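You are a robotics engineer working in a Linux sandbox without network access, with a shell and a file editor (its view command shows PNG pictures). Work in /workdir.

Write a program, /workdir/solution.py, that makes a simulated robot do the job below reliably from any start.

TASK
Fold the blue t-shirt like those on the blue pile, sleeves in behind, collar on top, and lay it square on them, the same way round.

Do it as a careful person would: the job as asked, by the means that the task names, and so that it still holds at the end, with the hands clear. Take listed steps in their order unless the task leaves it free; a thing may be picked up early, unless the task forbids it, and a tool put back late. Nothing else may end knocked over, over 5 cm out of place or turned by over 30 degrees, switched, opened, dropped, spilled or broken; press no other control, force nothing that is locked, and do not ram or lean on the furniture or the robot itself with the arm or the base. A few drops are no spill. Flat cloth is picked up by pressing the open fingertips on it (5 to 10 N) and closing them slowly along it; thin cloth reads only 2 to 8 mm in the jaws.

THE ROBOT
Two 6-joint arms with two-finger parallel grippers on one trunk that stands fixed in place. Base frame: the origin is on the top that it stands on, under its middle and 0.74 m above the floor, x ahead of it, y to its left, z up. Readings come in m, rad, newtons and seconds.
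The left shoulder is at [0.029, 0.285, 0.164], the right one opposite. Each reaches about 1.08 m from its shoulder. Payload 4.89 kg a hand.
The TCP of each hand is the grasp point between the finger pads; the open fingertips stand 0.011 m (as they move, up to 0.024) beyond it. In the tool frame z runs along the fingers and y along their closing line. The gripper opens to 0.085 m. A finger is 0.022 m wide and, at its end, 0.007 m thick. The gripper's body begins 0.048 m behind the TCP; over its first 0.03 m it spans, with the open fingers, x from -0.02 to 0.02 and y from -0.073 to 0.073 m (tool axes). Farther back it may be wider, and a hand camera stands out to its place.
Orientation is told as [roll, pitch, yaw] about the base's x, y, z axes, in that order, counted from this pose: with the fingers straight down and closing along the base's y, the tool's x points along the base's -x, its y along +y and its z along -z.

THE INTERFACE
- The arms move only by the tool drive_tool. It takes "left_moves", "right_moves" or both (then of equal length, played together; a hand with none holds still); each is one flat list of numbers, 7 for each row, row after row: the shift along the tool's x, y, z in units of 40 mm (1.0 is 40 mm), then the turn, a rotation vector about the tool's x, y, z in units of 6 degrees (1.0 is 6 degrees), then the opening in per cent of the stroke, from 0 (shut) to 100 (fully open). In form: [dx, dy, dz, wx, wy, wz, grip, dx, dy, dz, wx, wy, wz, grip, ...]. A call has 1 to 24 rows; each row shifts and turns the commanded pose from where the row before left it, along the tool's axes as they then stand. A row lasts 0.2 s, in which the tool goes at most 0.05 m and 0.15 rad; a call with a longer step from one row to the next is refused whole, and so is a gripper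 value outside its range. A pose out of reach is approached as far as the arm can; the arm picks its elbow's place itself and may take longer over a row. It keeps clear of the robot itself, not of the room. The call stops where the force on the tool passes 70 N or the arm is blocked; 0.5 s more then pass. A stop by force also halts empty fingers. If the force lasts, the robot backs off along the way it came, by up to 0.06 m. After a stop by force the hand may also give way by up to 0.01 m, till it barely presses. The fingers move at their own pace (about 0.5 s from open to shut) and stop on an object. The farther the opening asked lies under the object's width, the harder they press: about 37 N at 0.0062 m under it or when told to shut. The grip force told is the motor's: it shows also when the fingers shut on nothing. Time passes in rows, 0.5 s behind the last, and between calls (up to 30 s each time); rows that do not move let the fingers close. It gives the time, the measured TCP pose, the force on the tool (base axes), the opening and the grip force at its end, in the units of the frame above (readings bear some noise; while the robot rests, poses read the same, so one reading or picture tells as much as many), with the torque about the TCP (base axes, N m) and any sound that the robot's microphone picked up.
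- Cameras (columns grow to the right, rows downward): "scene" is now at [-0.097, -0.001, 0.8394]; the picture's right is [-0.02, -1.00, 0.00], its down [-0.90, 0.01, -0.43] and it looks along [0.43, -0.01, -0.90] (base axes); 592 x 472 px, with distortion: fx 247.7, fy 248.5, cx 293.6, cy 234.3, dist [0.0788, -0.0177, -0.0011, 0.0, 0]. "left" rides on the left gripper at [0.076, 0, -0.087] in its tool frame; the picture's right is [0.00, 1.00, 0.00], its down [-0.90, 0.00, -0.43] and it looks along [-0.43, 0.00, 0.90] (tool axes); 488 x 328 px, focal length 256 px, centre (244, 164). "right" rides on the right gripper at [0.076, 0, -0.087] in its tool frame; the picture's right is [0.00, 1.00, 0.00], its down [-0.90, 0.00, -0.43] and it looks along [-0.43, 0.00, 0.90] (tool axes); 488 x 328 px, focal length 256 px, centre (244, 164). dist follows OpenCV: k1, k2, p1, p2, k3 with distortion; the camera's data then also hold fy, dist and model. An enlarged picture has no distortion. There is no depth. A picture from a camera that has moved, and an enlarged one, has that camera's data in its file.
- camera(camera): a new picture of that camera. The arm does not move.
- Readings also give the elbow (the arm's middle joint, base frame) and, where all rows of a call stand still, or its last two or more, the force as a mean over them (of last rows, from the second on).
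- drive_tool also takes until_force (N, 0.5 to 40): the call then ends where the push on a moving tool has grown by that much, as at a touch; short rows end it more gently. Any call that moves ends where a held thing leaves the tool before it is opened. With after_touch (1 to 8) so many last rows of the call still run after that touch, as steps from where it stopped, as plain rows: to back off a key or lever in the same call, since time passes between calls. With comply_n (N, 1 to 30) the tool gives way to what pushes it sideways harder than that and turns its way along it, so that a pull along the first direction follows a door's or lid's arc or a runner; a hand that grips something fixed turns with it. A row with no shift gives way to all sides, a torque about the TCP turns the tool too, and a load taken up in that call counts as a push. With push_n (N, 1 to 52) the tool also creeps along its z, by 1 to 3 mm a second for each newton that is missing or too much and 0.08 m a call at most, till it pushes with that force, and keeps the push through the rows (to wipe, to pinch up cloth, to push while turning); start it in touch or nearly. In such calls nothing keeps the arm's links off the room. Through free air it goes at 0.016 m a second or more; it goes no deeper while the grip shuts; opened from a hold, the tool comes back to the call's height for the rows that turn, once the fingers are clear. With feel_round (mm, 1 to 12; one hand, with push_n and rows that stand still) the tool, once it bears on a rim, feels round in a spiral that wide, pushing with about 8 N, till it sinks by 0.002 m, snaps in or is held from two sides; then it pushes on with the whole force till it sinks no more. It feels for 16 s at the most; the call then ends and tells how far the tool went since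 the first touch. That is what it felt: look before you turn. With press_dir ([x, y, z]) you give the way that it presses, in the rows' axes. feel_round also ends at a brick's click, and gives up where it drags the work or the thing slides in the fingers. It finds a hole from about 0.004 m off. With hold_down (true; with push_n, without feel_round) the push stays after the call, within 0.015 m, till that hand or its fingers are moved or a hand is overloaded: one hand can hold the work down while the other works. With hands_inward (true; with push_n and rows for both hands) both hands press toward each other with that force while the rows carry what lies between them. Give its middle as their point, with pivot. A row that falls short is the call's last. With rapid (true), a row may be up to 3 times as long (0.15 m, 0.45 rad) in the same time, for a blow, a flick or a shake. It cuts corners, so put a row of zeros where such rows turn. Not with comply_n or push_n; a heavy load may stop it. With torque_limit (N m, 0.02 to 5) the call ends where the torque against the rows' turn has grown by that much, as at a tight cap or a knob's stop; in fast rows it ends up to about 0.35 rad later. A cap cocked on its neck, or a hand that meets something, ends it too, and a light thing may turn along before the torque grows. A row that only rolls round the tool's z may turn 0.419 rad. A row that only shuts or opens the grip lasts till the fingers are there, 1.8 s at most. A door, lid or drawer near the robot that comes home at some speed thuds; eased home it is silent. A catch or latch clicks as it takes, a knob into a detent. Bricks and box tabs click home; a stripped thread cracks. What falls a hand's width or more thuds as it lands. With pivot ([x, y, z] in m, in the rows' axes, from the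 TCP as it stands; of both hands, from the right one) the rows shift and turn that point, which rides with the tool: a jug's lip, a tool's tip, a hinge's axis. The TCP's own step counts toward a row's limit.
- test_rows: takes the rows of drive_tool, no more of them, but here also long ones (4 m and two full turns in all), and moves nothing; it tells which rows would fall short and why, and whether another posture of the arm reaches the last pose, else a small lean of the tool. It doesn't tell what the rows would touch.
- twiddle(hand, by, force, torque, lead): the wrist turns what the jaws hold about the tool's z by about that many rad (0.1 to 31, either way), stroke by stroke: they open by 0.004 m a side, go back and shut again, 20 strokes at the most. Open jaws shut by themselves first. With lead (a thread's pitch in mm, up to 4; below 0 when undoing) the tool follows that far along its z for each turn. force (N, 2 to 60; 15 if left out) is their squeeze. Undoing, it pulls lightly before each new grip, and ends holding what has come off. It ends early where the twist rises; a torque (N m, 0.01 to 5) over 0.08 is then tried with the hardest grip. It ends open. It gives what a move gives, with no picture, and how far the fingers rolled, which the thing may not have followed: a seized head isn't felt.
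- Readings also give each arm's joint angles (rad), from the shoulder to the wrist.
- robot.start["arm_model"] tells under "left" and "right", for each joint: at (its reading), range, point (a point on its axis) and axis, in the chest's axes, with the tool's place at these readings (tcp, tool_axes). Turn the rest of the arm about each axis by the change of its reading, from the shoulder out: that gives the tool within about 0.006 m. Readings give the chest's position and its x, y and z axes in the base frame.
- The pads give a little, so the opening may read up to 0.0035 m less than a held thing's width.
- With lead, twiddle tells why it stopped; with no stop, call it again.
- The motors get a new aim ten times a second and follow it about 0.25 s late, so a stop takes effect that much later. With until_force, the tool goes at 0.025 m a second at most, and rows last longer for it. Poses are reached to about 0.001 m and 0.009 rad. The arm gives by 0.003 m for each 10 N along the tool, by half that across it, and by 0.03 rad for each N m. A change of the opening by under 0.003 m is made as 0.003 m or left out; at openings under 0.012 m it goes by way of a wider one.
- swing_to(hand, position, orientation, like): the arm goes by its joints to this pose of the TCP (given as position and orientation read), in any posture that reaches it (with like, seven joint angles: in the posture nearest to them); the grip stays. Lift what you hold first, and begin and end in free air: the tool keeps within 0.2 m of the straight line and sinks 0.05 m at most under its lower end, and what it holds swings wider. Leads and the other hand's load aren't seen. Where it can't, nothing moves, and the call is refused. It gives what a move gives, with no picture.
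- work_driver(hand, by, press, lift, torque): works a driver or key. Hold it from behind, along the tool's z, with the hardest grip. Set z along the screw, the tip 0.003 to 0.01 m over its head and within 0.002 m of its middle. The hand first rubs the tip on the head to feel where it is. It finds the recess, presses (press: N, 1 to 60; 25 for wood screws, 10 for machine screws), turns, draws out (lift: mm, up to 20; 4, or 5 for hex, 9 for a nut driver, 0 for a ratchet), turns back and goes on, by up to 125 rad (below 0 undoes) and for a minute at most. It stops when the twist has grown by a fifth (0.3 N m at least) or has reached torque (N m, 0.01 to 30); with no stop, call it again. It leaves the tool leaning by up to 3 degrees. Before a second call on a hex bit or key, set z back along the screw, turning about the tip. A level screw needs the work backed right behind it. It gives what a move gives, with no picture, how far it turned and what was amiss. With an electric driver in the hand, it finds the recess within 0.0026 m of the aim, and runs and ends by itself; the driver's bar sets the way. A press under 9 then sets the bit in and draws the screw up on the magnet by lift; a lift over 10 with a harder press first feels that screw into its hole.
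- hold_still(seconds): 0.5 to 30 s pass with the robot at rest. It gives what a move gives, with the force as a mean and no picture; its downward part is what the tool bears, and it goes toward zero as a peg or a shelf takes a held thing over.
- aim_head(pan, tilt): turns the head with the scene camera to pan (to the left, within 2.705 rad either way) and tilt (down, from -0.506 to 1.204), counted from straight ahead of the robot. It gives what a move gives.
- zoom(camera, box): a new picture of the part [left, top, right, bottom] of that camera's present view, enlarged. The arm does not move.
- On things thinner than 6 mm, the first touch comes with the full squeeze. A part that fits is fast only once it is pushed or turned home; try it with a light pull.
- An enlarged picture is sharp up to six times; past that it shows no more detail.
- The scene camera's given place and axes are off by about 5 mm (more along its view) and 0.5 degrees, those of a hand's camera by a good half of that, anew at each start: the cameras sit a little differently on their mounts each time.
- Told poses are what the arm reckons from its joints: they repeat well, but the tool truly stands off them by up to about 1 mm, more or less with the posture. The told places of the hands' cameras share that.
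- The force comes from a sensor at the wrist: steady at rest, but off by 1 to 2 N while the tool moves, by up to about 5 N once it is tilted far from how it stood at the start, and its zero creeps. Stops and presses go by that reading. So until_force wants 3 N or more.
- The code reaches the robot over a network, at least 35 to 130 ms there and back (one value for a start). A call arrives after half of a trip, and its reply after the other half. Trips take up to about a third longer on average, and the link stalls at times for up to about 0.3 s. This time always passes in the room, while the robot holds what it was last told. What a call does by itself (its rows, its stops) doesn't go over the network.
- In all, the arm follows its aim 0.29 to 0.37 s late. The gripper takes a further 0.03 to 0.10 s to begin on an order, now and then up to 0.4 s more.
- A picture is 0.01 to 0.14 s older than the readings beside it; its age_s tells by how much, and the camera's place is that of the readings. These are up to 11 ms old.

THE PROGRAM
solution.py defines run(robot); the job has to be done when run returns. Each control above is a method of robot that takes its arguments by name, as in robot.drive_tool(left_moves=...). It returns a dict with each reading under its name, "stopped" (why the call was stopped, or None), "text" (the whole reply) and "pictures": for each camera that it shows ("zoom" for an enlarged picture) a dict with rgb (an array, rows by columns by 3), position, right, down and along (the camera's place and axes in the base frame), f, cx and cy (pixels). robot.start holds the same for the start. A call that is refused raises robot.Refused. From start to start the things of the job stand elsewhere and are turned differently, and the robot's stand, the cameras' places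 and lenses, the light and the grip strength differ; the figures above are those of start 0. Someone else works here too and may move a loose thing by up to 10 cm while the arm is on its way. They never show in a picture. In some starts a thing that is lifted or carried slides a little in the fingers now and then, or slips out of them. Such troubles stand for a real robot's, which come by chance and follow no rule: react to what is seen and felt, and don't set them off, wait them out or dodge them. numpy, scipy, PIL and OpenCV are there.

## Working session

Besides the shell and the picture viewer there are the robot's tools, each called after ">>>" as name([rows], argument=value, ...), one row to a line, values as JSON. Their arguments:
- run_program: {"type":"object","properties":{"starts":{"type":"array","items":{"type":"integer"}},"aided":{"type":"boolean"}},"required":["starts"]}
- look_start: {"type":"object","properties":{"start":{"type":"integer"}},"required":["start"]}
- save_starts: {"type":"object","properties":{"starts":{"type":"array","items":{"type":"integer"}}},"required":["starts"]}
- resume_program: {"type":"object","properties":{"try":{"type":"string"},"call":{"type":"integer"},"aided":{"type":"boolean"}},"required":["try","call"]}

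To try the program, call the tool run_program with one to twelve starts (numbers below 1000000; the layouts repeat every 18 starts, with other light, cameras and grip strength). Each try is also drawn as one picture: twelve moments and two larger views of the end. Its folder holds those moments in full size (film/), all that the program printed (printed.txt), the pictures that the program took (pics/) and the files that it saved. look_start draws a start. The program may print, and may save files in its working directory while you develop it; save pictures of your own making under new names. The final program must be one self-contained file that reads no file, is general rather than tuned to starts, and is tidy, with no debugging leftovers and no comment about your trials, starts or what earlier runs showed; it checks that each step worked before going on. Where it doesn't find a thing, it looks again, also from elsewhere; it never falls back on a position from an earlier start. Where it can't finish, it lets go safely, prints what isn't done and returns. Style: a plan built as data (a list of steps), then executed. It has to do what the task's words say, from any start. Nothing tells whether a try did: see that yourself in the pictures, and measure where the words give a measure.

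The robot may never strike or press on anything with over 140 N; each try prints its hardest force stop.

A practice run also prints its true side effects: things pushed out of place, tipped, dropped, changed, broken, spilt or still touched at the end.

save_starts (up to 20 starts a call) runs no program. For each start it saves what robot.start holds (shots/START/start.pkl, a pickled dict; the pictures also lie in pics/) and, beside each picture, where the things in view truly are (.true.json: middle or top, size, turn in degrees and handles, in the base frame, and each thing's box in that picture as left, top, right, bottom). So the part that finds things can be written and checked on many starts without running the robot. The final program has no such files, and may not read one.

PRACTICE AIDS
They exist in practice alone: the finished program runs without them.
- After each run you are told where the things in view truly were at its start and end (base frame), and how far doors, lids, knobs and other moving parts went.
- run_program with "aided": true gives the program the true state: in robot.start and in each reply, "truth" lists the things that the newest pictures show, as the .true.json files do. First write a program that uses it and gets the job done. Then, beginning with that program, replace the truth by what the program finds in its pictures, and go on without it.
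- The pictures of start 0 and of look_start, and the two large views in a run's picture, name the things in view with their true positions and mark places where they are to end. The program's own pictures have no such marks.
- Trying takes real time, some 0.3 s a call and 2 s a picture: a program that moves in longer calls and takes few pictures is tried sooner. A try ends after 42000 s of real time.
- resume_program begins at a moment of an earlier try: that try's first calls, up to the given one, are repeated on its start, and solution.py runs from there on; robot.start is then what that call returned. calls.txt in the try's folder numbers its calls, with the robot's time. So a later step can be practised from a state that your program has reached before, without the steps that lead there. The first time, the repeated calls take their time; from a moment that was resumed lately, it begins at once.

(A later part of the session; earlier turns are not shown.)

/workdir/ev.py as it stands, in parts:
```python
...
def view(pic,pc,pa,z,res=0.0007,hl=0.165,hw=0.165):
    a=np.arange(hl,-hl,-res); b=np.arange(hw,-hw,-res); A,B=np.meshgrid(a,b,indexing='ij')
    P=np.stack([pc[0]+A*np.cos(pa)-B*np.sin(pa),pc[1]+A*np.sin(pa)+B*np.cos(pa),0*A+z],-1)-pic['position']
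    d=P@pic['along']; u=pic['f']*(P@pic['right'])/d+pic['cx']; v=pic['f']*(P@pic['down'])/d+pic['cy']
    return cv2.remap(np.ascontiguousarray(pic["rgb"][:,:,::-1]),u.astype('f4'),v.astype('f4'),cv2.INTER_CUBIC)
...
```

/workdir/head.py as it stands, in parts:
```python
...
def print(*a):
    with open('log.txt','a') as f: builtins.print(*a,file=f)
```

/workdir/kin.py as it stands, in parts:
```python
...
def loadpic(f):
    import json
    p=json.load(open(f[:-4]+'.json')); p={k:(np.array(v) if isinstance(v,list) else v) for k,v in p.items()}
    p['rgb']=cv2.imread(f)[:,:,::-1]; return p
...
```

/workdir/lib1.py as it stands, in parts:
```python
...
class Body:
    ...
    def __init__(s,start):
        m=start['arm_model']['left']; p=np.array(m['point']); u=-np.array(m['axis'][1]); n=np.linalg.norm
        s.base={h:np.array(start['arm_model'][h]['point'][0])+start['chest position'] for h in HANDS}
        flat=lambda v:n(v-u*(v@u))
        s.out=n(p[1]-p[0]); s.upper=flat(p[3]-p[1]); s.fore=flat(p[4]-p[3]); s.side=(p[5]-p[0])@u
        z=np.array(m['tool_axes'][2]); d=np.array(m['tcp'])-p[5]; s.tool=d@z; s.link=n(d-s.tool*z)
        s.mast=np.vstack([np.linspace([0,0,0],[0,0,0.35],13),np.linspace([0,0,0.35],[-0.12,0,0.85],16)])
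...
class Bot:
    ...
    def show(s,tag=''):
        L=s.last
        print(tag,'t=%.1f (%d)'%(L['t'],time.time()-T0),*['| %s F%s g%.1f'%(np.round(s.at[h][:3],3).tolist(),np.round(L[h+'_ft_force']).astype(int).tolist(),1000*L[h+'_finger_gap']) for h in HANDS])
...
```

```bash
cd /workdir && cat mont.py tv.py col.py; cat k5.py; ls runs | tr '\n' ' '; ls runs/009_start0/pics; cat runs/009_start0/log.txt; cat runs/009_start0/calls.txt | cut -c1-200; cat shots/0/pics/000_scene.true.json; cat shots/0/pics/000_scene.json
```

```text
import sys,glob,cv2,numpy as np,os
# usage: mont.py out cols width files...
out,cols,w=sys.argv[1],int(sys.argv[2]),int(sys.argv[3])
ims=[]
for f in sys.argv[4:]:
    im=cv2.imread(f); im=cv2.resize(im,(w,int(im.shape[0]*w/im.shape[1])),interpolation=cv2.INTER_AREA)
    cv2.putText(im,os.path.basename(f)[:-4],(3,14),0,0.45,(0,255,255),1); ims.append(im)
rows=[]
for i in range(0,len(ims),cols):
    r=ims[i:i+cols]; h=max(a.shape[0] for a in r)
    row=np.zeros((h,w*cols,3),np.uint8)
    for j,a in enumerate(r): row[:a.shape[0],j*w:(j+1)*w]=a
    rows.append(row)
cv2.imwrite(out,np.vstack(rows))
import sys
from kin import *
def grid(im,x0,y0,res,step=0.05):
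    im=im.copy()
    for x in np.arange(-0.2,0.8,step):
        r=int(round((x0-x)/res))
        if 0<=r<im.shape[0]: im[r,::4]=(0,255,255); cv2.putText(im,'%.2f'%x,(2,r-2),0,0.35,(0,255,255))
    for y in np.arange(-0.6,0.8,step):
        c=int(round((y0-y)/res))
        if 0<=c<im.shape[1]: im[::4,c]=(0,255,255); cv2.putText(im,'%.2f'%y,(c-12,10),0,0.35,(0,255,255))
    return im
if __name__=='__main__':
    x0,x1,y0,y1,res,z=map(float,sys.argv[1].split(',')); cols=int(sys.argv[2])
    ims=[grid(topview(loadpic(f),x0,x1,y0,y1,res,z),x0,y0,res) for f in sys.argv[3:]]
    while len(ims)%cols: ims.append(0*ims[0])
    cv2.imwrite('my/m.png',np.vstack([np.hstack(ims[i:i+cols]) for i in range(0,len(ims),cols)]))
import glob,cv2,numpy as np
out={}
fs=sorted(glob.glob('shots/*/pics/000_*.png'))+sorted(glob.glob('runs/009*/pics/*t.png'))
for f in fs:
    im=cv2.blur(cv2.imread(f),(3,3)).astype(float); B,G,R=im[...,0],im[...,1],im[...,2]
    b=(B-R)/(B+R+20); cam=f.split('_')[-1][:-4]
    c=b[(b>0.2)&(G/np.maximum(B,1)<0.72)]; w=b[b<-0.1]; g=b[(abs(b)<0.12)&(B+R<150)]
    if len(c)>1500 and len(w)>1500: out.setdefault(cam,[]).append([*np.percentile(c,[10,50,90]),*np.percentile(w,[10,50,90]),np.median(g)])
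for k,v in out.items():
    v=np.array(v); print(k,len(v)); print(np.round([v.min(0),np.median(v,0),v.max(0)],2))
import pickle
d=pickle.load(open('shots/900/start.pkl','rb')); print([k for k in d]); print({k:(v if k!='rgb' else v.shape) for k,v in d['pictures']['scene'].items()}); print(d['arm_model']['left'])
for i in list(range(18))+list(range(900,920)):
    d=pickle.load(open(f'shots/{i}/start.pkl','rb')); s=d['pictures']['scene']
    print(i,d['left_position'],d['right_position'],d['head pan, tilt'],np.round(s['position'],3),s['rgb'].shape,round(s['f']),d['pictures']['left']['rgb'].shape,round(d['pictures']['left']['f']),np.round(np.array(d['arm_model']['left']['point'][0])+d['chest position'],3))
import json,pickle,numpy as np,sys
src=open('solution.py').read().split('\n',3)[3]; exec(src)
for i in range(18):
    d=pickle.load(open(f'shots/{i}/start.pkl','rb')); res={'truth':json.load(open(f'shots/{i}/pics/000_scene.true.json'))['things']}
    class R: start=d
    b=Bot(R); E=b.body; pc,pa=pile_truth(res); G=Frame(pc,pa); out=[]
    for d0,tilt,L in ((-0.11,0.6,(-0.28,-0.52)),(-0.09,0.6,(-0.2,-0.45)),(-0.09,0.6,(-0.05,-0.5)),(-0.09,0.8,(-0.05,-0.5)),(-0.08,0.8,(0.05,-0.55))):
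        w=bar(G(d0,0),0.25,pa+Q,0.04,tilt,L); C,r,_=E.balls('left',w['left']); O,ro,_=E.balls('right',w['right'])
        cl=np.array([G(d0-0.02,u,z) for u in np.linspace(-0.09,0.09,7) for z in np.linspace(0.06,0.25,8)])
        out.append('%4d %3d %s'%(1000*E.gap(C[:,:16],r[:16],cl,np.array([0.01]))[0],1000*E.gap(C[:,:16],r[:16],O,ro)[0],E.why([w])[2:12]))
    print('%2d'%i,pc,int(np.degrees(pa)),' | '.join(out))
002_start0 003_start5 004_start5 004_start6 005_start5 006_start0 006_start1 006_start10 006_start11 006_start2 006_start3 006_start4 006_start5 006_start6 006_start7 006_start8 006_start9 007_start0 007_start1 007_start10 007_start11 007_start2 007_start3 007_start4 007_start5 007_start6 007_start7 007_start8 007_start9 008_start0 008_start1 008_start10 008_start11 008_start2 008_start3 008_start4 008_start5 008_start6 008_start7 008_start8 008_start9 009_start0 009_start1 009_start10 009_start11 009_start2 009_start3 009_start4 009_start5 009_start6 009_start7 009_start8 009_start9 000_left.json
000_left.png
000_right.json
000_right.png
000_scene.json
000_scene.png
001_zoom.json
001_zoom.png
004_left.json
004_left.png
005_right.json
005_right.png
006_zoom.json
006_zoom.png
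011_zoom.json
011_zoom.png
017_left.json
017_left.png
018_right.json
018_right.png
019_zoom.json
019_zoom.png
021_left.json
021_left.png
022_right.json
022_right.png
023_zoom.json
023_zoom.png
029_left.json
029_left.png
030_right.json
030_right.png
031_zoom.json
031_zoom.png
038_left.json
038_left.png
039_right.json
039_right.png
040_zoom.json
040_zoom.png
wall 14:19:06 0
   T start [[0.505, -0.279, 0.002], [0.558, 0.049, 0.002], [0.23, 0.189, 0.003], [0.149, -0.309, 0.003]] neck [0.103, -0.046, 0.002] top 0.009 [([0.402, 0.343], 85.0)]
variant (0.062, 0, (0.178, 0.178))
   T hover1 [[0.505, -0.279, 0.002], [0.558, 0.049, 0.002], [0.23, 0.189, 0.003], [0.149, -0.309, 0.003]] neck [0.103, -0.046, 0.002] top 0.009 [([0.402, 0.343], 85.0)]
pinch1 lean 0.0 t=15.5 (526) | [0.138, 0.04, -0.004] F[-3, 5, 21] g3.9 | [0.53, -0.022, 0.0] F[-1, 0, 7] g4.4
hang t=19.6 (851) | [0.564, 0.182, 0.372] F[0, -1, 0] g3.9 | [0.564, -0.222, 0.368] F[1, 2, 0] g3.9
   T hang [[0.563, -0.231, 0.119], [0.576, -0.236, 0.311], [0.57, 0.109, 0.221], [0.534, 0.112, 0.041]] neck [0.567, 0.199, 0.289] top 0.38 [([0.402, 0.343], 85.0)]
laid t=25.5 (1423) | [0.525, 0.183, 0.015] F[0, -1, 0] g3.9 | [0.525, -0.222, 0.015] F[0, 0, 0] g3.9
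   T strip [[0.429, -0.234, 0.002], [0.477, -0.236, 0.001], [0.391, 0.102, 0.006], [0.518, 0.105, 0.001]] neck [0.446, 0.194, 0.002] top 0.021 [([0.402, 0.343], 85.0)]
   T hover2 [[0.429, -0.234, 0.002], [0.477, -0.236, 0.001], [0.391, 0.102, 0.006], [0.518, 0.105, 0.001]] neck [0.446, 0.194, 0.002] top 0.021 [([0.402, 0.343], 85.0)]
pinch2 t=44.7 (2020) | [0.512, -0.022, 0.002] F[0, -1, 8] g7.3 | [0.39, -0.023, 0.004] F[1, 0, 8] g6.5
carry t=48.2 (2181) | [0.465, 0.209, 0.3] F[0, 0, -1] g6.8 | [0.387, 0.111, 0.299] F[1, 1, -1] g6.0
   T carry [[0.409, 0.123, 0.104], [0.461, 0.195, 0.104], [0.391, 0.141, 0.177], [0.446, 0.192, 0.151]] neck [0.415, 0.182, 0.104] top 0.322 [([0.402, 0.343], 85.0)]
laid t=53.8 (2384) | [0.505, 0.397, 0.057] F[0, -1, 1] g6.8 | [0.495, 0.27, 0.058] F[1, 0, 0] g6.0
   T end [[0.315, 0.305, 0.05], [0.337, 0.39, 0.065], [0.373, 0.309, 0.056], [0.352, 0.374, 0.049]] neck [0.309, 0.351, 0.043] top 0.076 [([0.402, 0.343], 85.0)]
end t=59.0 (2442) | [0.422, 0.362, 0.22] F[0, 0, 0] g85.3 | [0.421, 0.05, 0.13] F[2, 0, -1] g85.3
1 0.1 s zoom
2 6.0 s drive_tool
3 6.0 s camera
4 6.1 s camera
5 6.2 s zoom
6 7.8 s drive_tool
7 15.5 s drive_tool
8 19.6 s drive_tool
9 19.6 s zoom
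10 22.5 s drive_tool
11 25.5 s drive_tool
12 29.0 s drive_tool
13 29.1 s camera
14 29.2 s camera
15 29.2 s zoom
16 33.7 s drive_tool
17 33.8 s camera
18 33.9 s camera
19 34.0 s zoom
20 35.9 s drive_tool
21 44.7 s drive_tool
22 48.2 s drive_tool
23 48.2 s camera
24 48.3 s camera
25 48.4 s zoom
26 50.5 s drive_tool
27 53.8 s drive_tool
28 55.9 s drive_tool
29 59.0 s drive_tool
30 59.0 s camera
31 59.1 s camera
32 59.2 s zoom
{"time_s": 0.0, "things": [{"name": "blue t-shirt", "centre": [0.303, -0.078, 0.002], "corners": [[0.558, 0.049, 0.002], [0.23, 0.189, 0.003], [0.149, -0.309, 0.003], [0.505, -0.279, 0.002]], "top_z": 0.009, "own_corners": [[0.505, -0.279, 0.002], [0.558, 0.049, 0.002], [0.23, 0.189, 0.003], [0.149, -0.309, 0.003]], "lies_open": 1.0, "neck": [0.103, -0.046, 0.002], "box": [237, 177, 381, 294]}, {"name": "folded blue t-shirt", "centre": [0.402, 0.343, 0.031], "size": [0.189, 0.229, 0.021], "yaw": 85.0, "tilt": 0, "foot_top_z": [0.021, 0.042], "box": [168, 182, 226, 235]}, {"name": "folded blue t-shirt", "centre": [0.392, 0.345, 0.01], "size": [0.189, 0.229, 0.021], "yaw": 82.0, "tilt": 0, "foot_top_z": [-0.002, 0.022], "box": [172, 190, 230, 240]}]}{"position": [-0.097, -0.001, 0.8394], "right": [-0.0165, -0.9999, 0.0], "down": [-0.9018, 0.0149, -0.4318], "along": [0.4318, -0.0071, -0.9019], "f": 247.7, "cx": 293.6, "cy": 234.3, "fy": 248.5, "dist": [0.0788, -0.0177, -0.0011, 0.0, 0], "model": "radial", "age_s": 0.023}
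```

View /workdir/runs/009_start0/film.png

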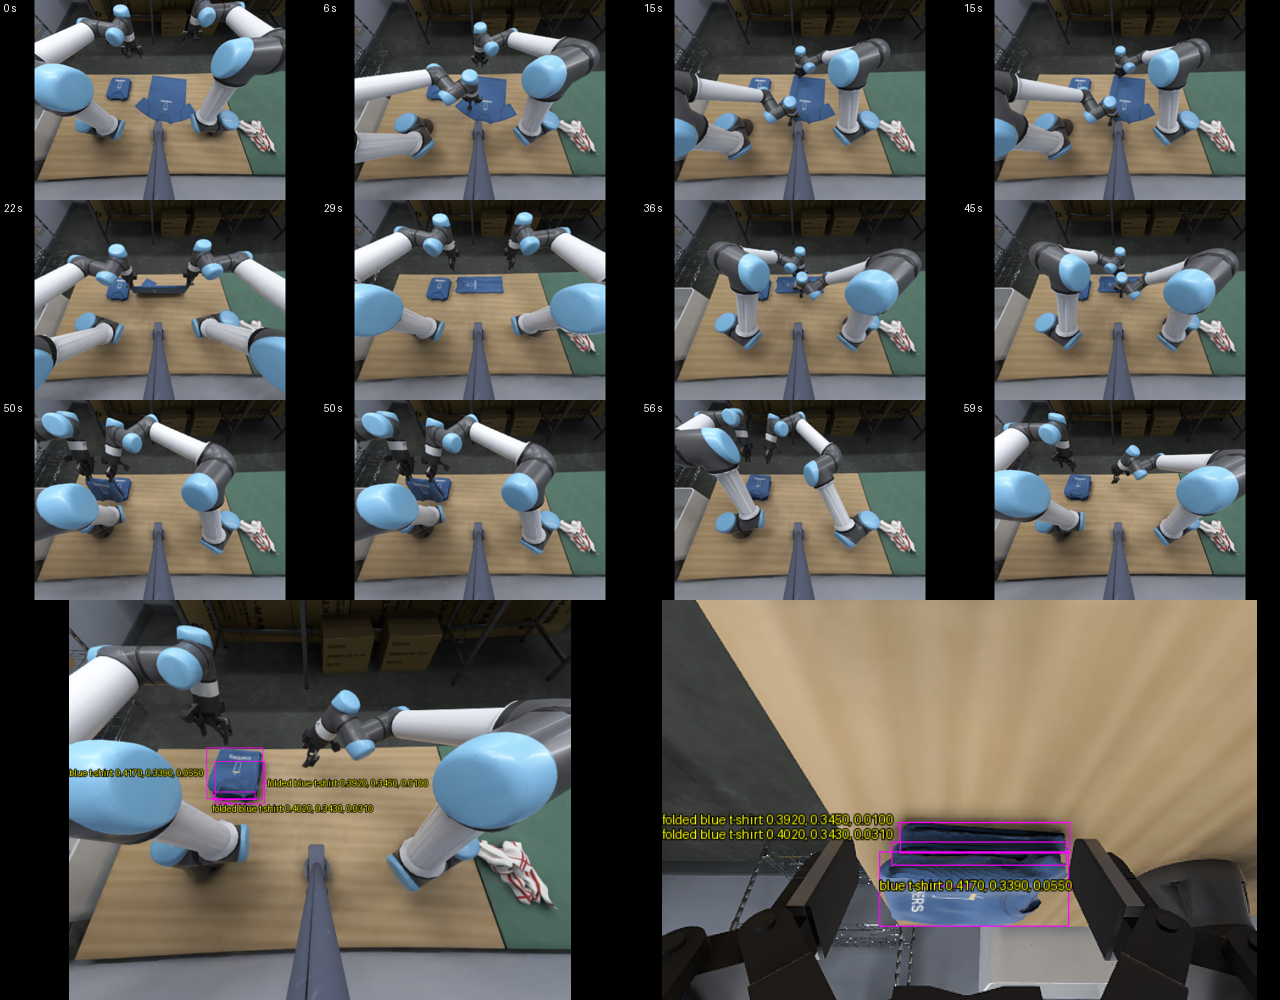

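```bash
cd /workdir && python mont.py my/m.png 4 420 $(ls runs/009_start4/pics/*.png | sort) 
```

```text
(no output)
```

View /workdir/my/m.png

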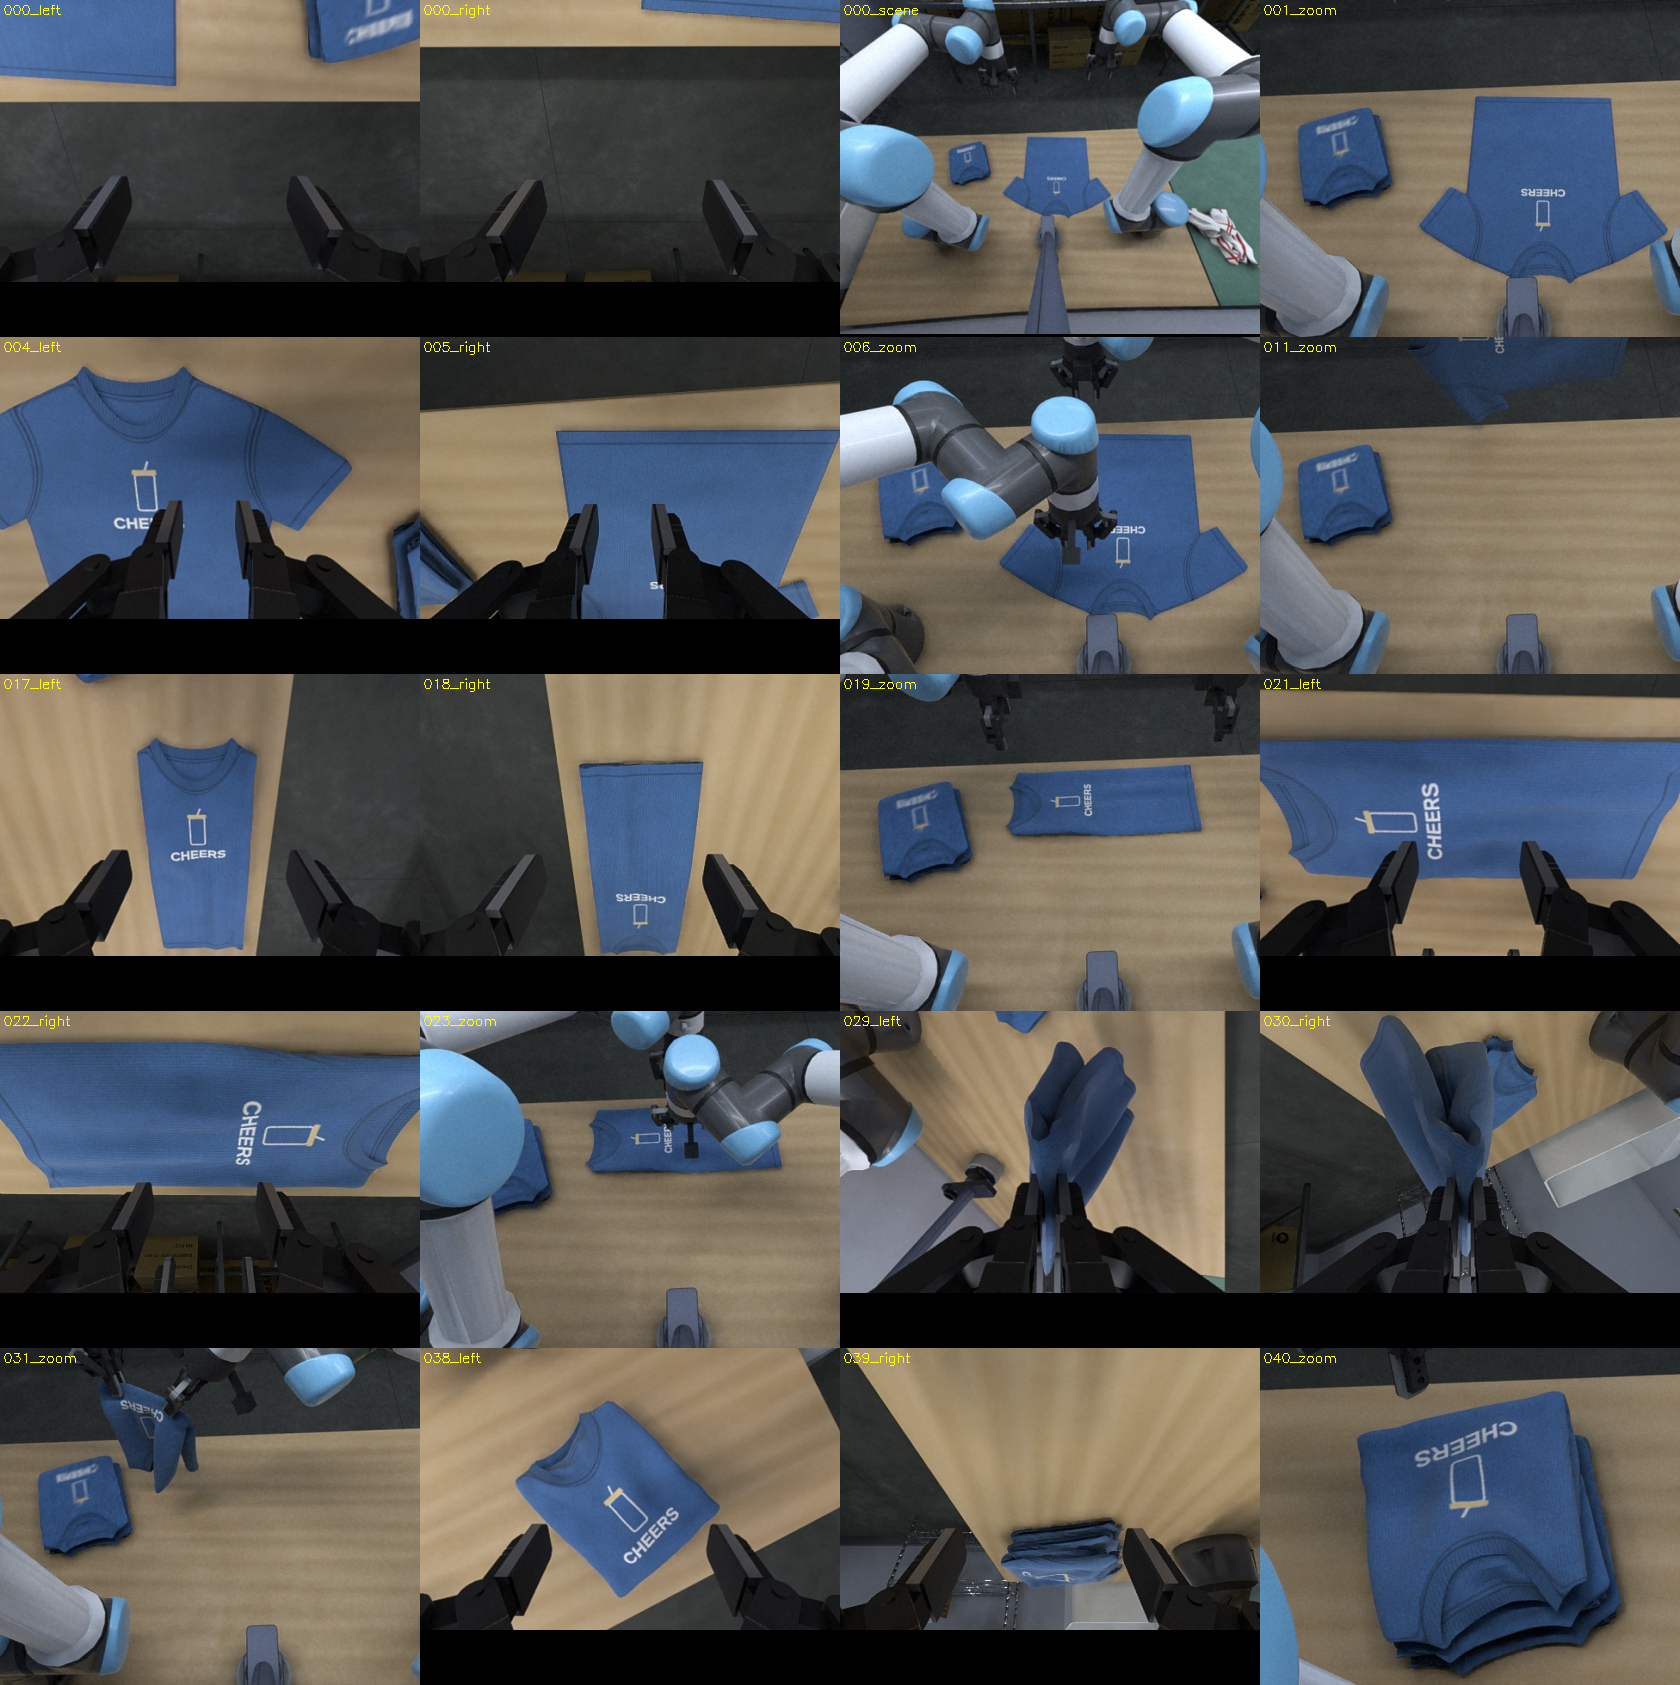

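```bash
cd /workdir && grep -h -E "STOPPED|EXTRA" runs/*/log.txt | cut -c1-260 | sort | uniq -c | sort -rn | head -20; cat runs/009_start3/log.txt | cut -c1-220 | tail -8
cat > pl.py <<'E'
import json,glob
from kin import *
from ev import view
ims=[]
for i in range(18):
    T=[t for t in json.load(open(f'shots/{i}/pics/000_scene.true.json'))['things'] if 'yaw' in t]
    T.sort(key=lambda t:-t['centre'][2])
    if len(T)<2: print(i,T); continue
    a=np.radians(T[0]['yaw']-90); d=np.array(T[1]['centre'][:2])-T[0]['centre'][:2]
    print(i,T[0]['centre'],T[0]['yaw']-90,np.round([d@[np.cos(a),np.sin(a)],d@[-np.sin(a),np.cos(a)]],3),T[1]['yaw']-T[0]['yaw'])
    if i<12:
        pic=loadpic(sorted(glob.glob(f'runs/009_start{i}/pics/*_zoom.png'))[3])
        im=np.ascontiguousarray(view(pic,T[0]['centre'],a,0.032,res=0.001)); c=165
        cv2.rectangle(im,(c-95,c-115),(c+95,c+115),(0,255,255)); ims.append(im)
cv2.imwrite('my/m.png',np.vstack([np.hstack(ims[i:i+4]) for i in range(0,len(ims),4)]))
E
python pl.py
```

```text
      2   EXTRA [('the left upper arm leant on something, up to 6 N', '')]
      1   STOPPED stopped in row 5 (left hand): the held thing left the tool; the commanded pose is now the measured one
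      1   EXTRA [('stopped in row 5 (left hand)', 'the held thing left the tool; the commanded pose is now the measured one')]
      1   EXTRA [('right hand out of reach, approached as far as the arm can', 'row 6 (row 6: joint 3 at its end (1 is at the shoulder); short by 0.01 m and 0.0 rad)')]
      1   EXTRA [('right hand out of reach, approached as far as the arm can', 'row 1 (row 1: the arm would meet the other arm; short by 0.012 m and 0.0 rad)'), ('the left upper arm leant on something, up to 6 N', '')]
carry t=47.5 (1737) | [0.418, 0.224, 0.3] F[-1, -1, -2] g6.5 | [0.341, 0.126, 0.299] F[1, 0, 0] g6.8
   T carry [[0.383, 0.142, 0.105], [0.428, 0.196, 0.103], [0.344, 0.145, 0.171], [0.411, 0.178, 0.142]] neck [0.365, 0.189, 0.1] top 0.323 [([0.305, 0.371], 86.0)]
  EXTRA [('the left upper arm leant on something, up to 6 N', '')]
  EXTRA [('right hand out of reach, approached as far as the arm can', 'row 1 (row 1: the arm would meet the other arm; short by 0.012 m and 0.0 rad)'), ('the left upper arm leant on something, up to 6 N', '')]
laid t=51.1 (1934) | [0.205, 0.442, 0.265] F[0, 0, 0] g6.5 | [0.191, 0.316, 0.277] F[4, 1, 4] g6.8
  EXTRA [('the left upper arm leant on something, up to 6 N', '')]
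   T end [[0.245, 0.332, 0.043], [0.229, 0.423, 0.045], [0.23, 0.343, 0.067], [0.236, 0.388, 0.044]] neck [0.205, 0.364, 0.043] top 0.105 [([0.305, 0.371], 86.0)]
end t=57.5 (2076) | [0.326, 0.392, 0.22] F[-1, 0, 0] g85.3 | [0.42, 0.05, 0.13] F[1, 1, 0] g85.3
0 [0.402, 0.343, 0.031] -5.0 [-0.01   0.001] -3.0
1 [0.316, 0.467, 0.031] 19.0 [-0.012 -0.007] -2.0
2 [0.394, 0.398, 0.031] 13.0 [-0.014 -0.01 ] -3.0
3 [0.305, 0.371, 0.031] -4.0 [-0.009  0.   ] -3.0
4 [0.38, 0.39, 0.031] 16.0 [-0.013 -0.009] -3.0
5 [0.396, 0.384, 0.031] -6.0 [-0.01   0.001] -3.0
6 [0.377, 0.37, 0.031] -4.0 [-0.01  0.  ] -3.0
7 [0.371, 0.404, 0.031] 20.0 [-0.011 -0.006] -2.0
8 [0.347, 0.382, 0.031] 3.0 [-0.012 -0.005] -2.0
9 [0.405, 0.357, 0.031] -2.0 [-0.01  -0.001] -2.0
10 [0.299, 0.445, 0.031] -9.0 [-0.01   0.001] -3.0
11 [0.406, 0.405, 0.031] -4.0 [-0.01  0.  ] -3.0
12 [0.359, 0.366, 0.031] -7.0 [-0.009  0.003] -3.0
13 [0.356, 0.4, 0.031] 26.0 [-0.008 -0.001] -3.0
14 [0.411, 0.4, 0.031] -13.0 [-0.01  -0.001] -3.0
15 [0.35, 0.389, 0.031] 23.0 [-0.01  -0.003] -3.0
16 [0.324, 0.398, 0.031] -13.0 [-0.009 -0.001] -3.0
17 [0.349, 0.389, 0.031] 15.0 [-0.013 -0.009] -2.0
```

View /workdir/my/m.png

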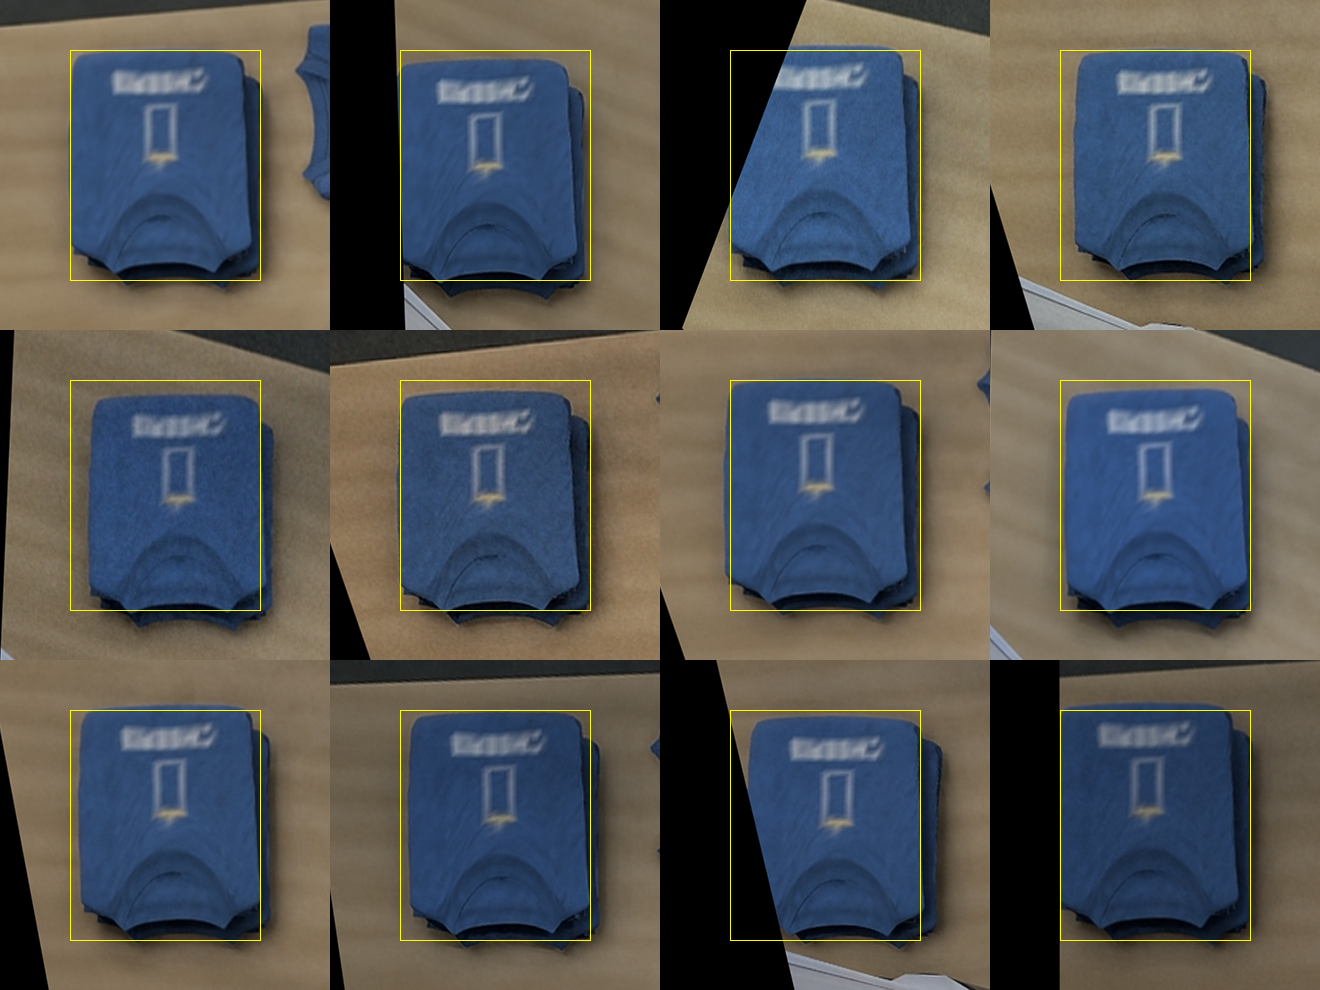

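```bash
cd /workdir && f=$(grep -l "held thing left" runs/*/log.txt); echo $f; cut -c1-200 $f; python - <<'E'
import pickle
d=pickle.load(open('/workdir/shots/900/start.pkl','rb')); print([k for k in d]); print(d['text'][:1500])
E
python -V; python -c "import numpy,scipy,cv2;print(numpy.__version__,scipy.__version__,cv2.__version__)"; cat runs/009_start0/printed.txt | head
```

```text
runs/008_start8/log.txt
wall 12:55:41 8
   T start [[0.53, -0.229, 0.002], [0.506, 0.103, 0.002], [0.155, 0.164, 0.003], [0.191, -0.339, 0.003]] neck [0.085, -0.094, 0.002] top 0.009 [([0.347, 0.382], 93.0)]
variant (0.165, 0.06, 60, 1)
   T hover1 [[0.53, -0.229, 0.002], [0.506, 0.103, 0.002], [0.155, 0.164, 0.003], [0.191, -0.339, 0.003]] neck [0.085, -0.094, 0.002] top 0.009 [([0.347, 0.382], 93.0)]
pinch1 lean 0.4 t=15.9 (646) | [0.098, 0.003, 0.004] F[1, -1, 8] g4.5 | [0.496, 0.033, 0.0] F[-2, -1, 7] g5.5
hang t=20.5 (855) | [0.567, 0.166, 0.374] F[1, -2, -1] g4.0 | [0.566, -0.238, 0.374] F[0, 1, 0] g4.7
   T hang [[0.568, -0.254, 0.124], [0.58, -0.249, 0.318], [0.573, 0.097, 0.228], [0.546, 0.084, 0.033]] neck [0.572, 0.182, 0.278] top 0.384 []
laid t=26.7 (1104) | [0.529, 0.165, 0.016] F[1, -2, -2] g4.0 | [0.53, -0.237, 0.015] F[0, 1, 1] g3.5
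   T strip [[0.419, -0.254, 0.002], [0.481, -0.249, 0.002], [0.422, 0.09, 0.005], [0.519, 0.083, 0.001]] neck [0.436, 0.178, 0.002] top 0.023 [([0.347, 0.382], 93.0)]
   T hover2 [[0.419, -0.254, 0.002], [0.481, -0.249, 0.002], [0.422, 0.09, 0.005], [0.519, 0.083, 0.001]] neck [0.436, 0.178, 0.002] top 0.023 [([0.347, 0.382], 93.0)]
  EXTRA [('stopped in row 5 (left hand)', 'the held thing left the tool; the commanded pose is now the measured one')]
  STOPPED stopped in row 5 (left hand): the held thing left the tool; the commanded pose is now the measured one
pinch2 t=42.8 (1320) | [0.514, -0.037, 0.003] F[0, 0, 1] g36.5 | [0.377, -0.042, 0.005] F[-1, 0, 3] g24.8
   T up [[0.401, -0.061, 0.002], [0.475, -0.059, 0.001], [0.429, 0.04, 0.035], [0.482, 0.009, 0.024]] neck [0.452, 0.113, 0.002] top 0.185 [([0.347, 0.382], 93.0)]
   T fw [[0.4, -0.104, 0.002], [0.483, -0.147, 0.001], [0.433, -0.126, 0.035], [0.492, -0.145, 0.024]] neck [0.456, -0.057, 0.002] top 0.185 []
laid2 t=50.1 (1624) | [0.522, -0.273, 0.026] F[-1, 0, 0] g7.5 | [0.379, -0.277, 0.026] F[0, 1, 0] g6.0
   T half [[0.396, -0.104, 0.003], [0.484, -0.147, 0.002], [0.428, -0.15, 0.016], [0.494, -0.156, 0.019]] neck [0.452, -0.082, 0.002] top 0.038 []
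half [[0.02, -0.057], [0.066, 0.03], [0.067, -0.026], [0.075, 0.04]] 0.038
   T hoverD [[0.396, -0.104, 0.003], [0.484, -0.147, 0.002], [0.428, -0.15, 0.016], [0.494, -0.156, 0.019]] neck [0.452, -0.082, 0.002] top 0.038 []
pinchD t=66.3 (2190) | [0.525, -0.123, 0.002] F[-1, 3, 8] g4.0 | [0.382, -0.124, 0.007] F[0, 1, 8] g7.3
   T pinchD [[0.396, -0.112, 0.005], [0.485, -0.149, 0.001], [0.428, -0.153, 0.017], [0.494, -0.158, 0.021]] neck [0.455, -0.105, 0.003] top 0.038 []
lift t=69.1 (2334) | [0.524, -0.101, 0.248] F[0, -1, -1] g3.5 | [0.381, -0.143, 0.247] F[0, 0, -1] g4.7
   T lift [[0.391, -0.107, 0.005], [0.483, -0.149, 0.002], [0.593, -0.054, 0.109], [0.447, -0.095, 0.138]] neck [0.451, -0.11, 0.241] top 0.264 []
over t=73.0 (2493) | [0.478, 0.463, 0.25] F[0, 0, 0] g3.5 | [0.486, 0.315, 0.249] F[0, 1, -1] g4.5
   T over [[0.493, 0.277, 0.005], [0.559, 0.359, -0.099], [0.463, 0.536, 0.106], [0.466, 0.398, 0.142]] neck [0.469, 0.389, 0.243] top 0.267 [([0.347, 0.382], 93.0)]
laid t=76.7 (2689) | [0.282, 0.453, 0.068] F[0, 0, -2] g3.5 | [0.29, 0.306, 0.069] F[1, 2, 0] g4.5
   T laid [[0.495, 0.274, 0.005], [0.572, 0.379, -0.077], [0.368, 0.489, 0.001], [0.37, 0.397, 0.043]] neck [0.271, 0.38, 0.065] top 0.085 [([0.347, 0.382], 93.0)]
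   T end [[0.496, 0.274, 0.005], [0.571, 0.377, -0.076], [0.368, 0.488, 0.001], [0.37, 0.397, 0.043]] neck [0.257, 0.381, 0.044] top 0.069 [([0.347, 0.382], 93.0)]
end t=82.1 (2783) | [0.367, 0.402, 0.219] F[0, 0, -2] g85.3 | [0.42, 0.05, 0.129] F[0, 2, 0] g85.3
['stopped', 'text', 't', 'left_position', 'left_orientation', 'left_ft_force', 'left_ft_torque', 'left_finger_gap', 'left_grasp_force', 'left_joint angles', 'left_elbow', 'right_position', 'right_orientation', 'right_ft_force', 'right_ft_torque', 'right_finger_gap', 'right_grasp_force', 'right_joint angles', 'right_elbow', 'chest position', 'chest axes', 'head pan, tilt', 'pictures', 'arm_model']
t: 0.0
left_position: [0.5286, 0.1887, 0.3005]
left_orientation: [0.0, 0.0, 0.0]
left_ft_force: [0.0, 0.0, 0.0]
left_ft_torque: [0.0, 0.0, 0.0]
left_finger_gap: 0.0851
left_grasp_force: 0.1
left_joint angles: [0.199, 0.037, 0.0, 1.653, 1.689, 1.571, 0.199]
left_elbow: [0.074, 0.4101, 0.589]
right_position: [0.4986, -0.2566, 0.3008]
right_orientation: [-0.002, 0.0, 0.0]
right_ft_force: [0.0, 0.0, 0.0]
right_ft_torque: [0.0, 0.0, 0.0]
right_finger_gap: 0.0851
right_grasp_force: 0.1
right_joint angles: [0.068, -0.096, 0.0, 1.78, 1.684, 1.573, 0.068]
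right_elbow: [0.0189, -0.416, 0.5869]
chest position: [-0.0, -0.0001, 0.1639]
chest axes: [[1.0, -0.0002, 0.0], [0.0002, 1.0, 0.0], [0.0, 0.0, 1.0]]
head pan, tilt: [-0.143, 1.126]
Python 3.13.15
2.3.5 1.16.1 4.12.0
```

```bash
cd /workdir && cp solution.py aided_e7.py && cat > solution.py <<'E'
"""Folds the blue t-shirt like those on the blue pile and lays it on them.

The shirt is pinched at both ends of one side crease, lifted, and laid down to and fro,
so that both sides and sleeves come to lie under it. This strip is pinched across its
middle, hangs folded in half, and is draped onto the pile with its collar on top.
"""
from typing import Callable, NamedTuple, Optional

import cv2
import numpy as np
from numpy.lib.stride_tricks import sliding_window_view
from scipy.ndimage import map_coordinates
from scipy.spatial.transform import Rotation

HANDS = ('left', 'right')
LEFT, RIGHT = 0, 1
QUARTER = np.pi / 2
UP = np.array([0.0, 0.0, 1.0])


class Trouble(Exception):
    """A step did not do what it should."""


def unit(angle):
    return np.array([np.cos(angle), np.sin(angle)])


def wrapped(angle, around=0.0):
    return around + (angle - around + np.pi) % (2 * np.pi) - np.pi


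class Place(NamedTuple):
    """Where a garment lies: origin, heading away from its collar, and size against its outline."""
    x: float
    y: float
    heading: float
    length: float = 1.0
    width: float = 1.0

    def axes(self):
        return np.array([unit(self.heading), unit(self.heading + QUARTER)])

    def at(self, along, across=0.0):
        return np.array([self.x, self.y]) + np.array([along, across]) @ self.axes()

    def spread(self, points):
        """Points of the garment's outline as they lie on the table."""
        return self.at(0.0) + (np.asarray(points) * (self.length, self.width)) @ self.axes()

    def off(self, other):
        """How far apart two places are, for a point a hand's width from the origin."""
        turn = abs(wrapped(self.heading - other.heading))
        return max(np.hypot(self.x - other.x, self.y - other.y), 0.15 * turn)


# ---------------------------------------------------------------------------------------
# Stances. A hand's pose is its fingertips' place, three angles and its opening in per
# cent; a stance is the poses of both hands.

X, Y, Z, YAW, ROLL, PITCH, GRIP = range(7)
TIP = 0.024                        # from the TCP to the shut fingertips
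STROKE = 0.0853
DOWN = np.diag([-1.0, 1.0, -1.0])  # the tool's axes when all angles are zero
MAX_ROWS = 24
MAX_TURN = 0.135


def axes_of(poses):
    angles = poses[..., YAW:GRIP]
    turns = Rotation.from_euler('ZXY', angles.reshape(-1, 3)).as_matrix()
    return turns.reshape(*angles.shape, 3) @ DOWN


def tcp_of(poses):
    return poses[..., :3] - TIP * axes_of(poses)[..., 2]


def bar(middle, z, angle, half, tilt=0.0, lean=(0.0, 0.0), grip=0.0):
    """The hands on a level line that runs at `angle` to the left one, the jaws across it.

    `tilt` turns both about that line; `lean` brings each wrist in toward the other.
    """
    arm = half * unit(angle)
    return np.array([[*(middle + arm), z, angle - np.pi, -tilt, lean[LEFT], grip],
                     [*(middle - arm), z, angle, tilt, lean[RIGHT], grip]])


def changed(stance, rise=0.0, back=0.0, grip=None):
    """The stance raised, drawn back along the fingers, or with another opening."""
    stance = stance.copy()
    stance[:, :3] += rise * UP - back * axes_of(stance)[..., 2]
    if grip is not None:
        stance[:, GRIP] = grip
    return stance


def seated(stance):
    """The stance raised till the lowest corner of the open fingers is at its height."""
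    slope = np.abs(axes_of(stance)[:, 2])
    half_span = stance[:, GRIP] / 100 * STROKE / 2 + 0.005
    stance = stance.copy()
    stance[:, Z] += 0.011 * slope[:, 0] + half_span * slope[:, 1]
    return stance


def rows_through(start, ways, step=0.045):
    """Stances from `start` through `ways`, each within one row's travel of the last."""
    rows = []
    for way in ways:
        probes = np.linspace(start, way, 9)
        shift = 8 * np.linalg.norm(np.diff(tcp_of(probes), axis=0), axis=-1).max()
        turn = 8 * np.linalg.norm(np.diff(axes_of(probes), axis=0), axis=(-1, -2)).max() / 2 ** 0.5
        count = max(1, int(np.ceil(max(shift / step, turn / MAX_TURN) - 0.02)))
        rows += list(np.linspace(start, way, count + 1)[1:])
        start = way
    return rows


def apart(stance, other):
    """How far two stances differ, in metres, a turn counted over the fingers' length."""
    difference = (stance - other)[..., :GRIP] * (1, 1, 1, 0.1, 0.1, 0.1)
    return np.linalg.norm(difference, axis=-1).max(axis=-1)


class Body:
    """The arms as chains of balls, to keep them off each other, the mast and the wall."""
    WALL_X = -0.23
    MAST = np.vstack([np.linspace((0, 0, 0), (0, 0, 0.35), 13),
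                      np.linspace((0, 0, 0.35), (-0.12, 0, 0.85), 16)])
    MAST_RADII = np.full(len(MAST), 0.025)
    UPPER_ARM, HAND = slice(0, 16), slice(33, None)

    def __init__(self, start):
        model = start['arm_model']['left']
        joints, hinge = np.array(model['point']), -np.array(model['axis'][1])
        fingers = np.array(model['tool_axes'][2])
        to_tcp = np.array(model['tcp']) - joints[5]
        self.shoulders = [np.add(start['arm_model'][hand]['point'][0], start['chest position'])
                          for hand in HANDS]
        self.stub = np.linalg.norm(joints[1] - joints[0])
        self.upper_arm = np.linalg.norm(np.cross(joints[3] - joints[1], hinge))
        self.forearm = np.linalg.norm(np.cross(joints[4] - joints[3], hinge))
        self.offset = (joints[5] - joints[0]) @ hinge
        self.wrist = np.linalg.norm(np.cross(to_tcp, fingers))
        self.tool = to_tcp @ fingers

    def balls(self, hand, poses):
        """For each pose the balls' centres; their radii; and the slack in the arm's reach."""
        x, y, z = np.moveaxis(axes_of(poses), -1, 0)
        side = 1 if hand == LEFT else -1
        tcp = poses[:, :3] - TIP * z
        flange = tcp - self.tool * z
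        shoulder = np.broadcast_to(self.shoulders[hand], flange.shape)
        dx, dy, _ = (flange - shoulder).T
        radius = np.hypot(dx, dy)
        pan = np.arctan2(dy, dx) + side * np.arcsin(np.minimum(1, self.offset / radius))
        ahead = np.stack([np.cos(pan), np.sin(pan), 0 * pan], axis=1)
        hinge = side * np.cross(ahead, UP)
        link = side * np.cross(hinge, z)
        link /= np.linalg.norm(link, axis=1, keepdims=True)
        wrist2 = flange - self.wrist * link
        wrist1 = wrist2 - self.offset * hinge
        out, high = np.sum((wrist1 - shoulder) * ahead, axis=1), (wrist1 - shoulder)[:, Z]
        span = np.hypot(out, high)
        bend = (self.upper_arm ** 2 + span ** 2 - self.forearm ** 2) / (2 * self.upper_arm * span)
        lift = (np.arctan2(high, out) + np.arccos(np.clip(bend, -1, 1)))[:, None]
        elbow = shoulder + self.upper_arm * (np.cos(lift) * ahead + np.sin(lift) * UP)
        stub = self.stub * hinge
        links = [(shoulder * (1, 1, 0.3), shoulder, 2, 0.07),
                 (shoulder, shoulder + stub + 0.02 * hinge, 4, 0.062),
                 (shoulder + stub, elbow + stub, 10, 0.055),
                 (elbow + stub + 0.02 * hinge, elbow, 4, 0.062),
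                 (elbow, wrist1, 9, 0.044),
                 (wrist1 - 0.02 * hinge, wrist2, 4, 0.042),
                 (wrist2 - 0.02 * link, flange, 3, 0.042),
                 (flange - 0.025 * z, tcp - 0.12 * z, 5, 0.041),
                 (tcp - 0.07 * z - 0.04 * y, tcp - 0.07 * z + 0.04 * y, 3, 0.026),
                 (tcp - 0.04 * z, tcp + 0.012 * z, 3, 0.013),
                 (tcp - 0.12 * z + 0.04 * x, tcp - 0.095 * z + 0.08 * x, 2, 0.02)]
        centres = np.concatenate([np.linspace(a, b, n, axis=1) for a, b, n, _ in links], axis=1)
        radii = np.concatenate([np.full(n, r) for _, _, n, r in links])
        roll = np.arctan2(-np.sum(y * link, axis=1), -np.sum(x * link, axis=1))
        roll = wrapped(roll, poses[:, YAW] - pan)
        slack = np.min([self.upper_arm + self.forearm + 0.015 - span, span - 0.125,
                        radius - self.offset, out + 0.04, 0.4 * (3.05 - abs(roll))], axis=0)
        return centres, radii, slack

    def all_balls(self, stance):
        left, radii, _ = self.balls(LEFT, stance[[LEFT]])
        right, _, _ = self.balls(RIGHT, stance[[RIGHT]])
        return np.vstack([left[0], right[0], self.MAST]), np.r_[radii, radii, self.MAST_RADII]

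    @staticmethod
    def gap(a, a_radii, b, b_radii):
        squares = (np.sum(a * a, axis=-1)[..., :, None] + np.sum(b * b, axis=-1)[..., None, :]
                   - 2 * a @ np.swapaxes(b, -1, -2))
        return (np.sqrt(np.maximum(squares, 0)) - a_radii[:, None] - b_radii).min(axis=(-1, -2))

    def margins(self, hand, stances):
        """One arm's margins: in reach, to the wall, the mast, itself and the other arm."""
        own, radii, slack = self.balls(hand, stances[:, hand])
        other, _, _ = self.balls(1 - hand, stances[:, 1 - hand])
        upper, lower = self.UPPER_ARM, self.HAND
        return np.array([slack, (own[..., X] - radii).min(axis=1) - self.WALL_X,
                         self.gap(own, radii, self.MAST, self.MAST_RADII),
                         self.gap(own[:, upper], radii[upper], own[:, lower], radii[lower]),
                         self.gap(own, radii, other, radii)])

    def room(self, stances):
        return min(self.margins(hand, np.array(stances)).min() for hand in (LEFT, RIGHT))

    def eased(self, stance, margin=0.035, may_roll=True):
        """The stance with the hands tipped about their fingertips till the arms have room."""
        if self.room([stance]) >= margin:
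            return stance
        angles = np.linspace(-0.5, 0.5, 11)
        tips = np.array([(roll, pitch) for pitch in angles for roll in (angles if may_roll else [0])
                         if np.hypot(roll, pitch) < 0.61])
        best = stance
        for hand in (RIGHT, LEFT, RIGHT, LEFT):
            trials = np.tile(best, (len(tips), 1, 1))
            trials[:, hand, ROLL:GRIP] = stance[hand, ROLL:GRIP] + tips
            lack = np.maximum(0, margin - self.margins(hand, trials)).sum(axis=0)
            best = trials[np.argmin(tips ** 2 @ (1, 1.5) + 25 * lack)]
        return best

    def route(self, start, ways, depth=3):
        """The ways with eased stances put in where going straight leaves too little room."""
        route = []
        for way in ways:
            if depth and self.room(rows_through(start, [way])) < 0.015:
                route += self.route(start, [self.eased((start + way) / 2), way], depth - 1)
            else:
                route.append(way)
            start = way
        return route


class Arms:
    """Drives both hands through stances."""

    def __init__(self, robot):
        self.robot = robot
        self.body = Body(robot.start)
        self.stance = np.zeros((2, 7))
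        self.stance[:, GRIP] = 100
        self.trail = []  # the stances passed since the cloth was pinched
        self.note(robot.start)

    def note(self, reading):
        """Takes the stance from a reading, less what the arms give under their load."""
        self.gaps = np.array([reading[f'{hand}_finger_gap'] for hand in HANDS])
        for pose, hand in zip(self.stance, HANDS):
            turn = Rotation.from_euler('xyz', reading[f'{hand}_orientation'])
            axes = turn.as_matrix() @ DOWN
            give = axes @ (axes.T @ reading[f'{hand}_ft_force'] * (1.5e-4, 1.5e-4, 3e-4))
            pose[:3] = reading[f'{hand}_position'] - give + TIP * axes[:, 2]
            pose[YAW:GRIP] = wrapped(turn.as_euler('ZXY'), pose[YAW:GRIP])

    def drive(self, rows, **options):
        path = np.array([self.stance, *rows])
        axes = axes_of(path)
        into_tool = np.swapaxes(axes[:-1], -1, -2)
        shifts = (into_tool @ np.diff(tcp_of(path), axis=0)[..., None])[..., 0]
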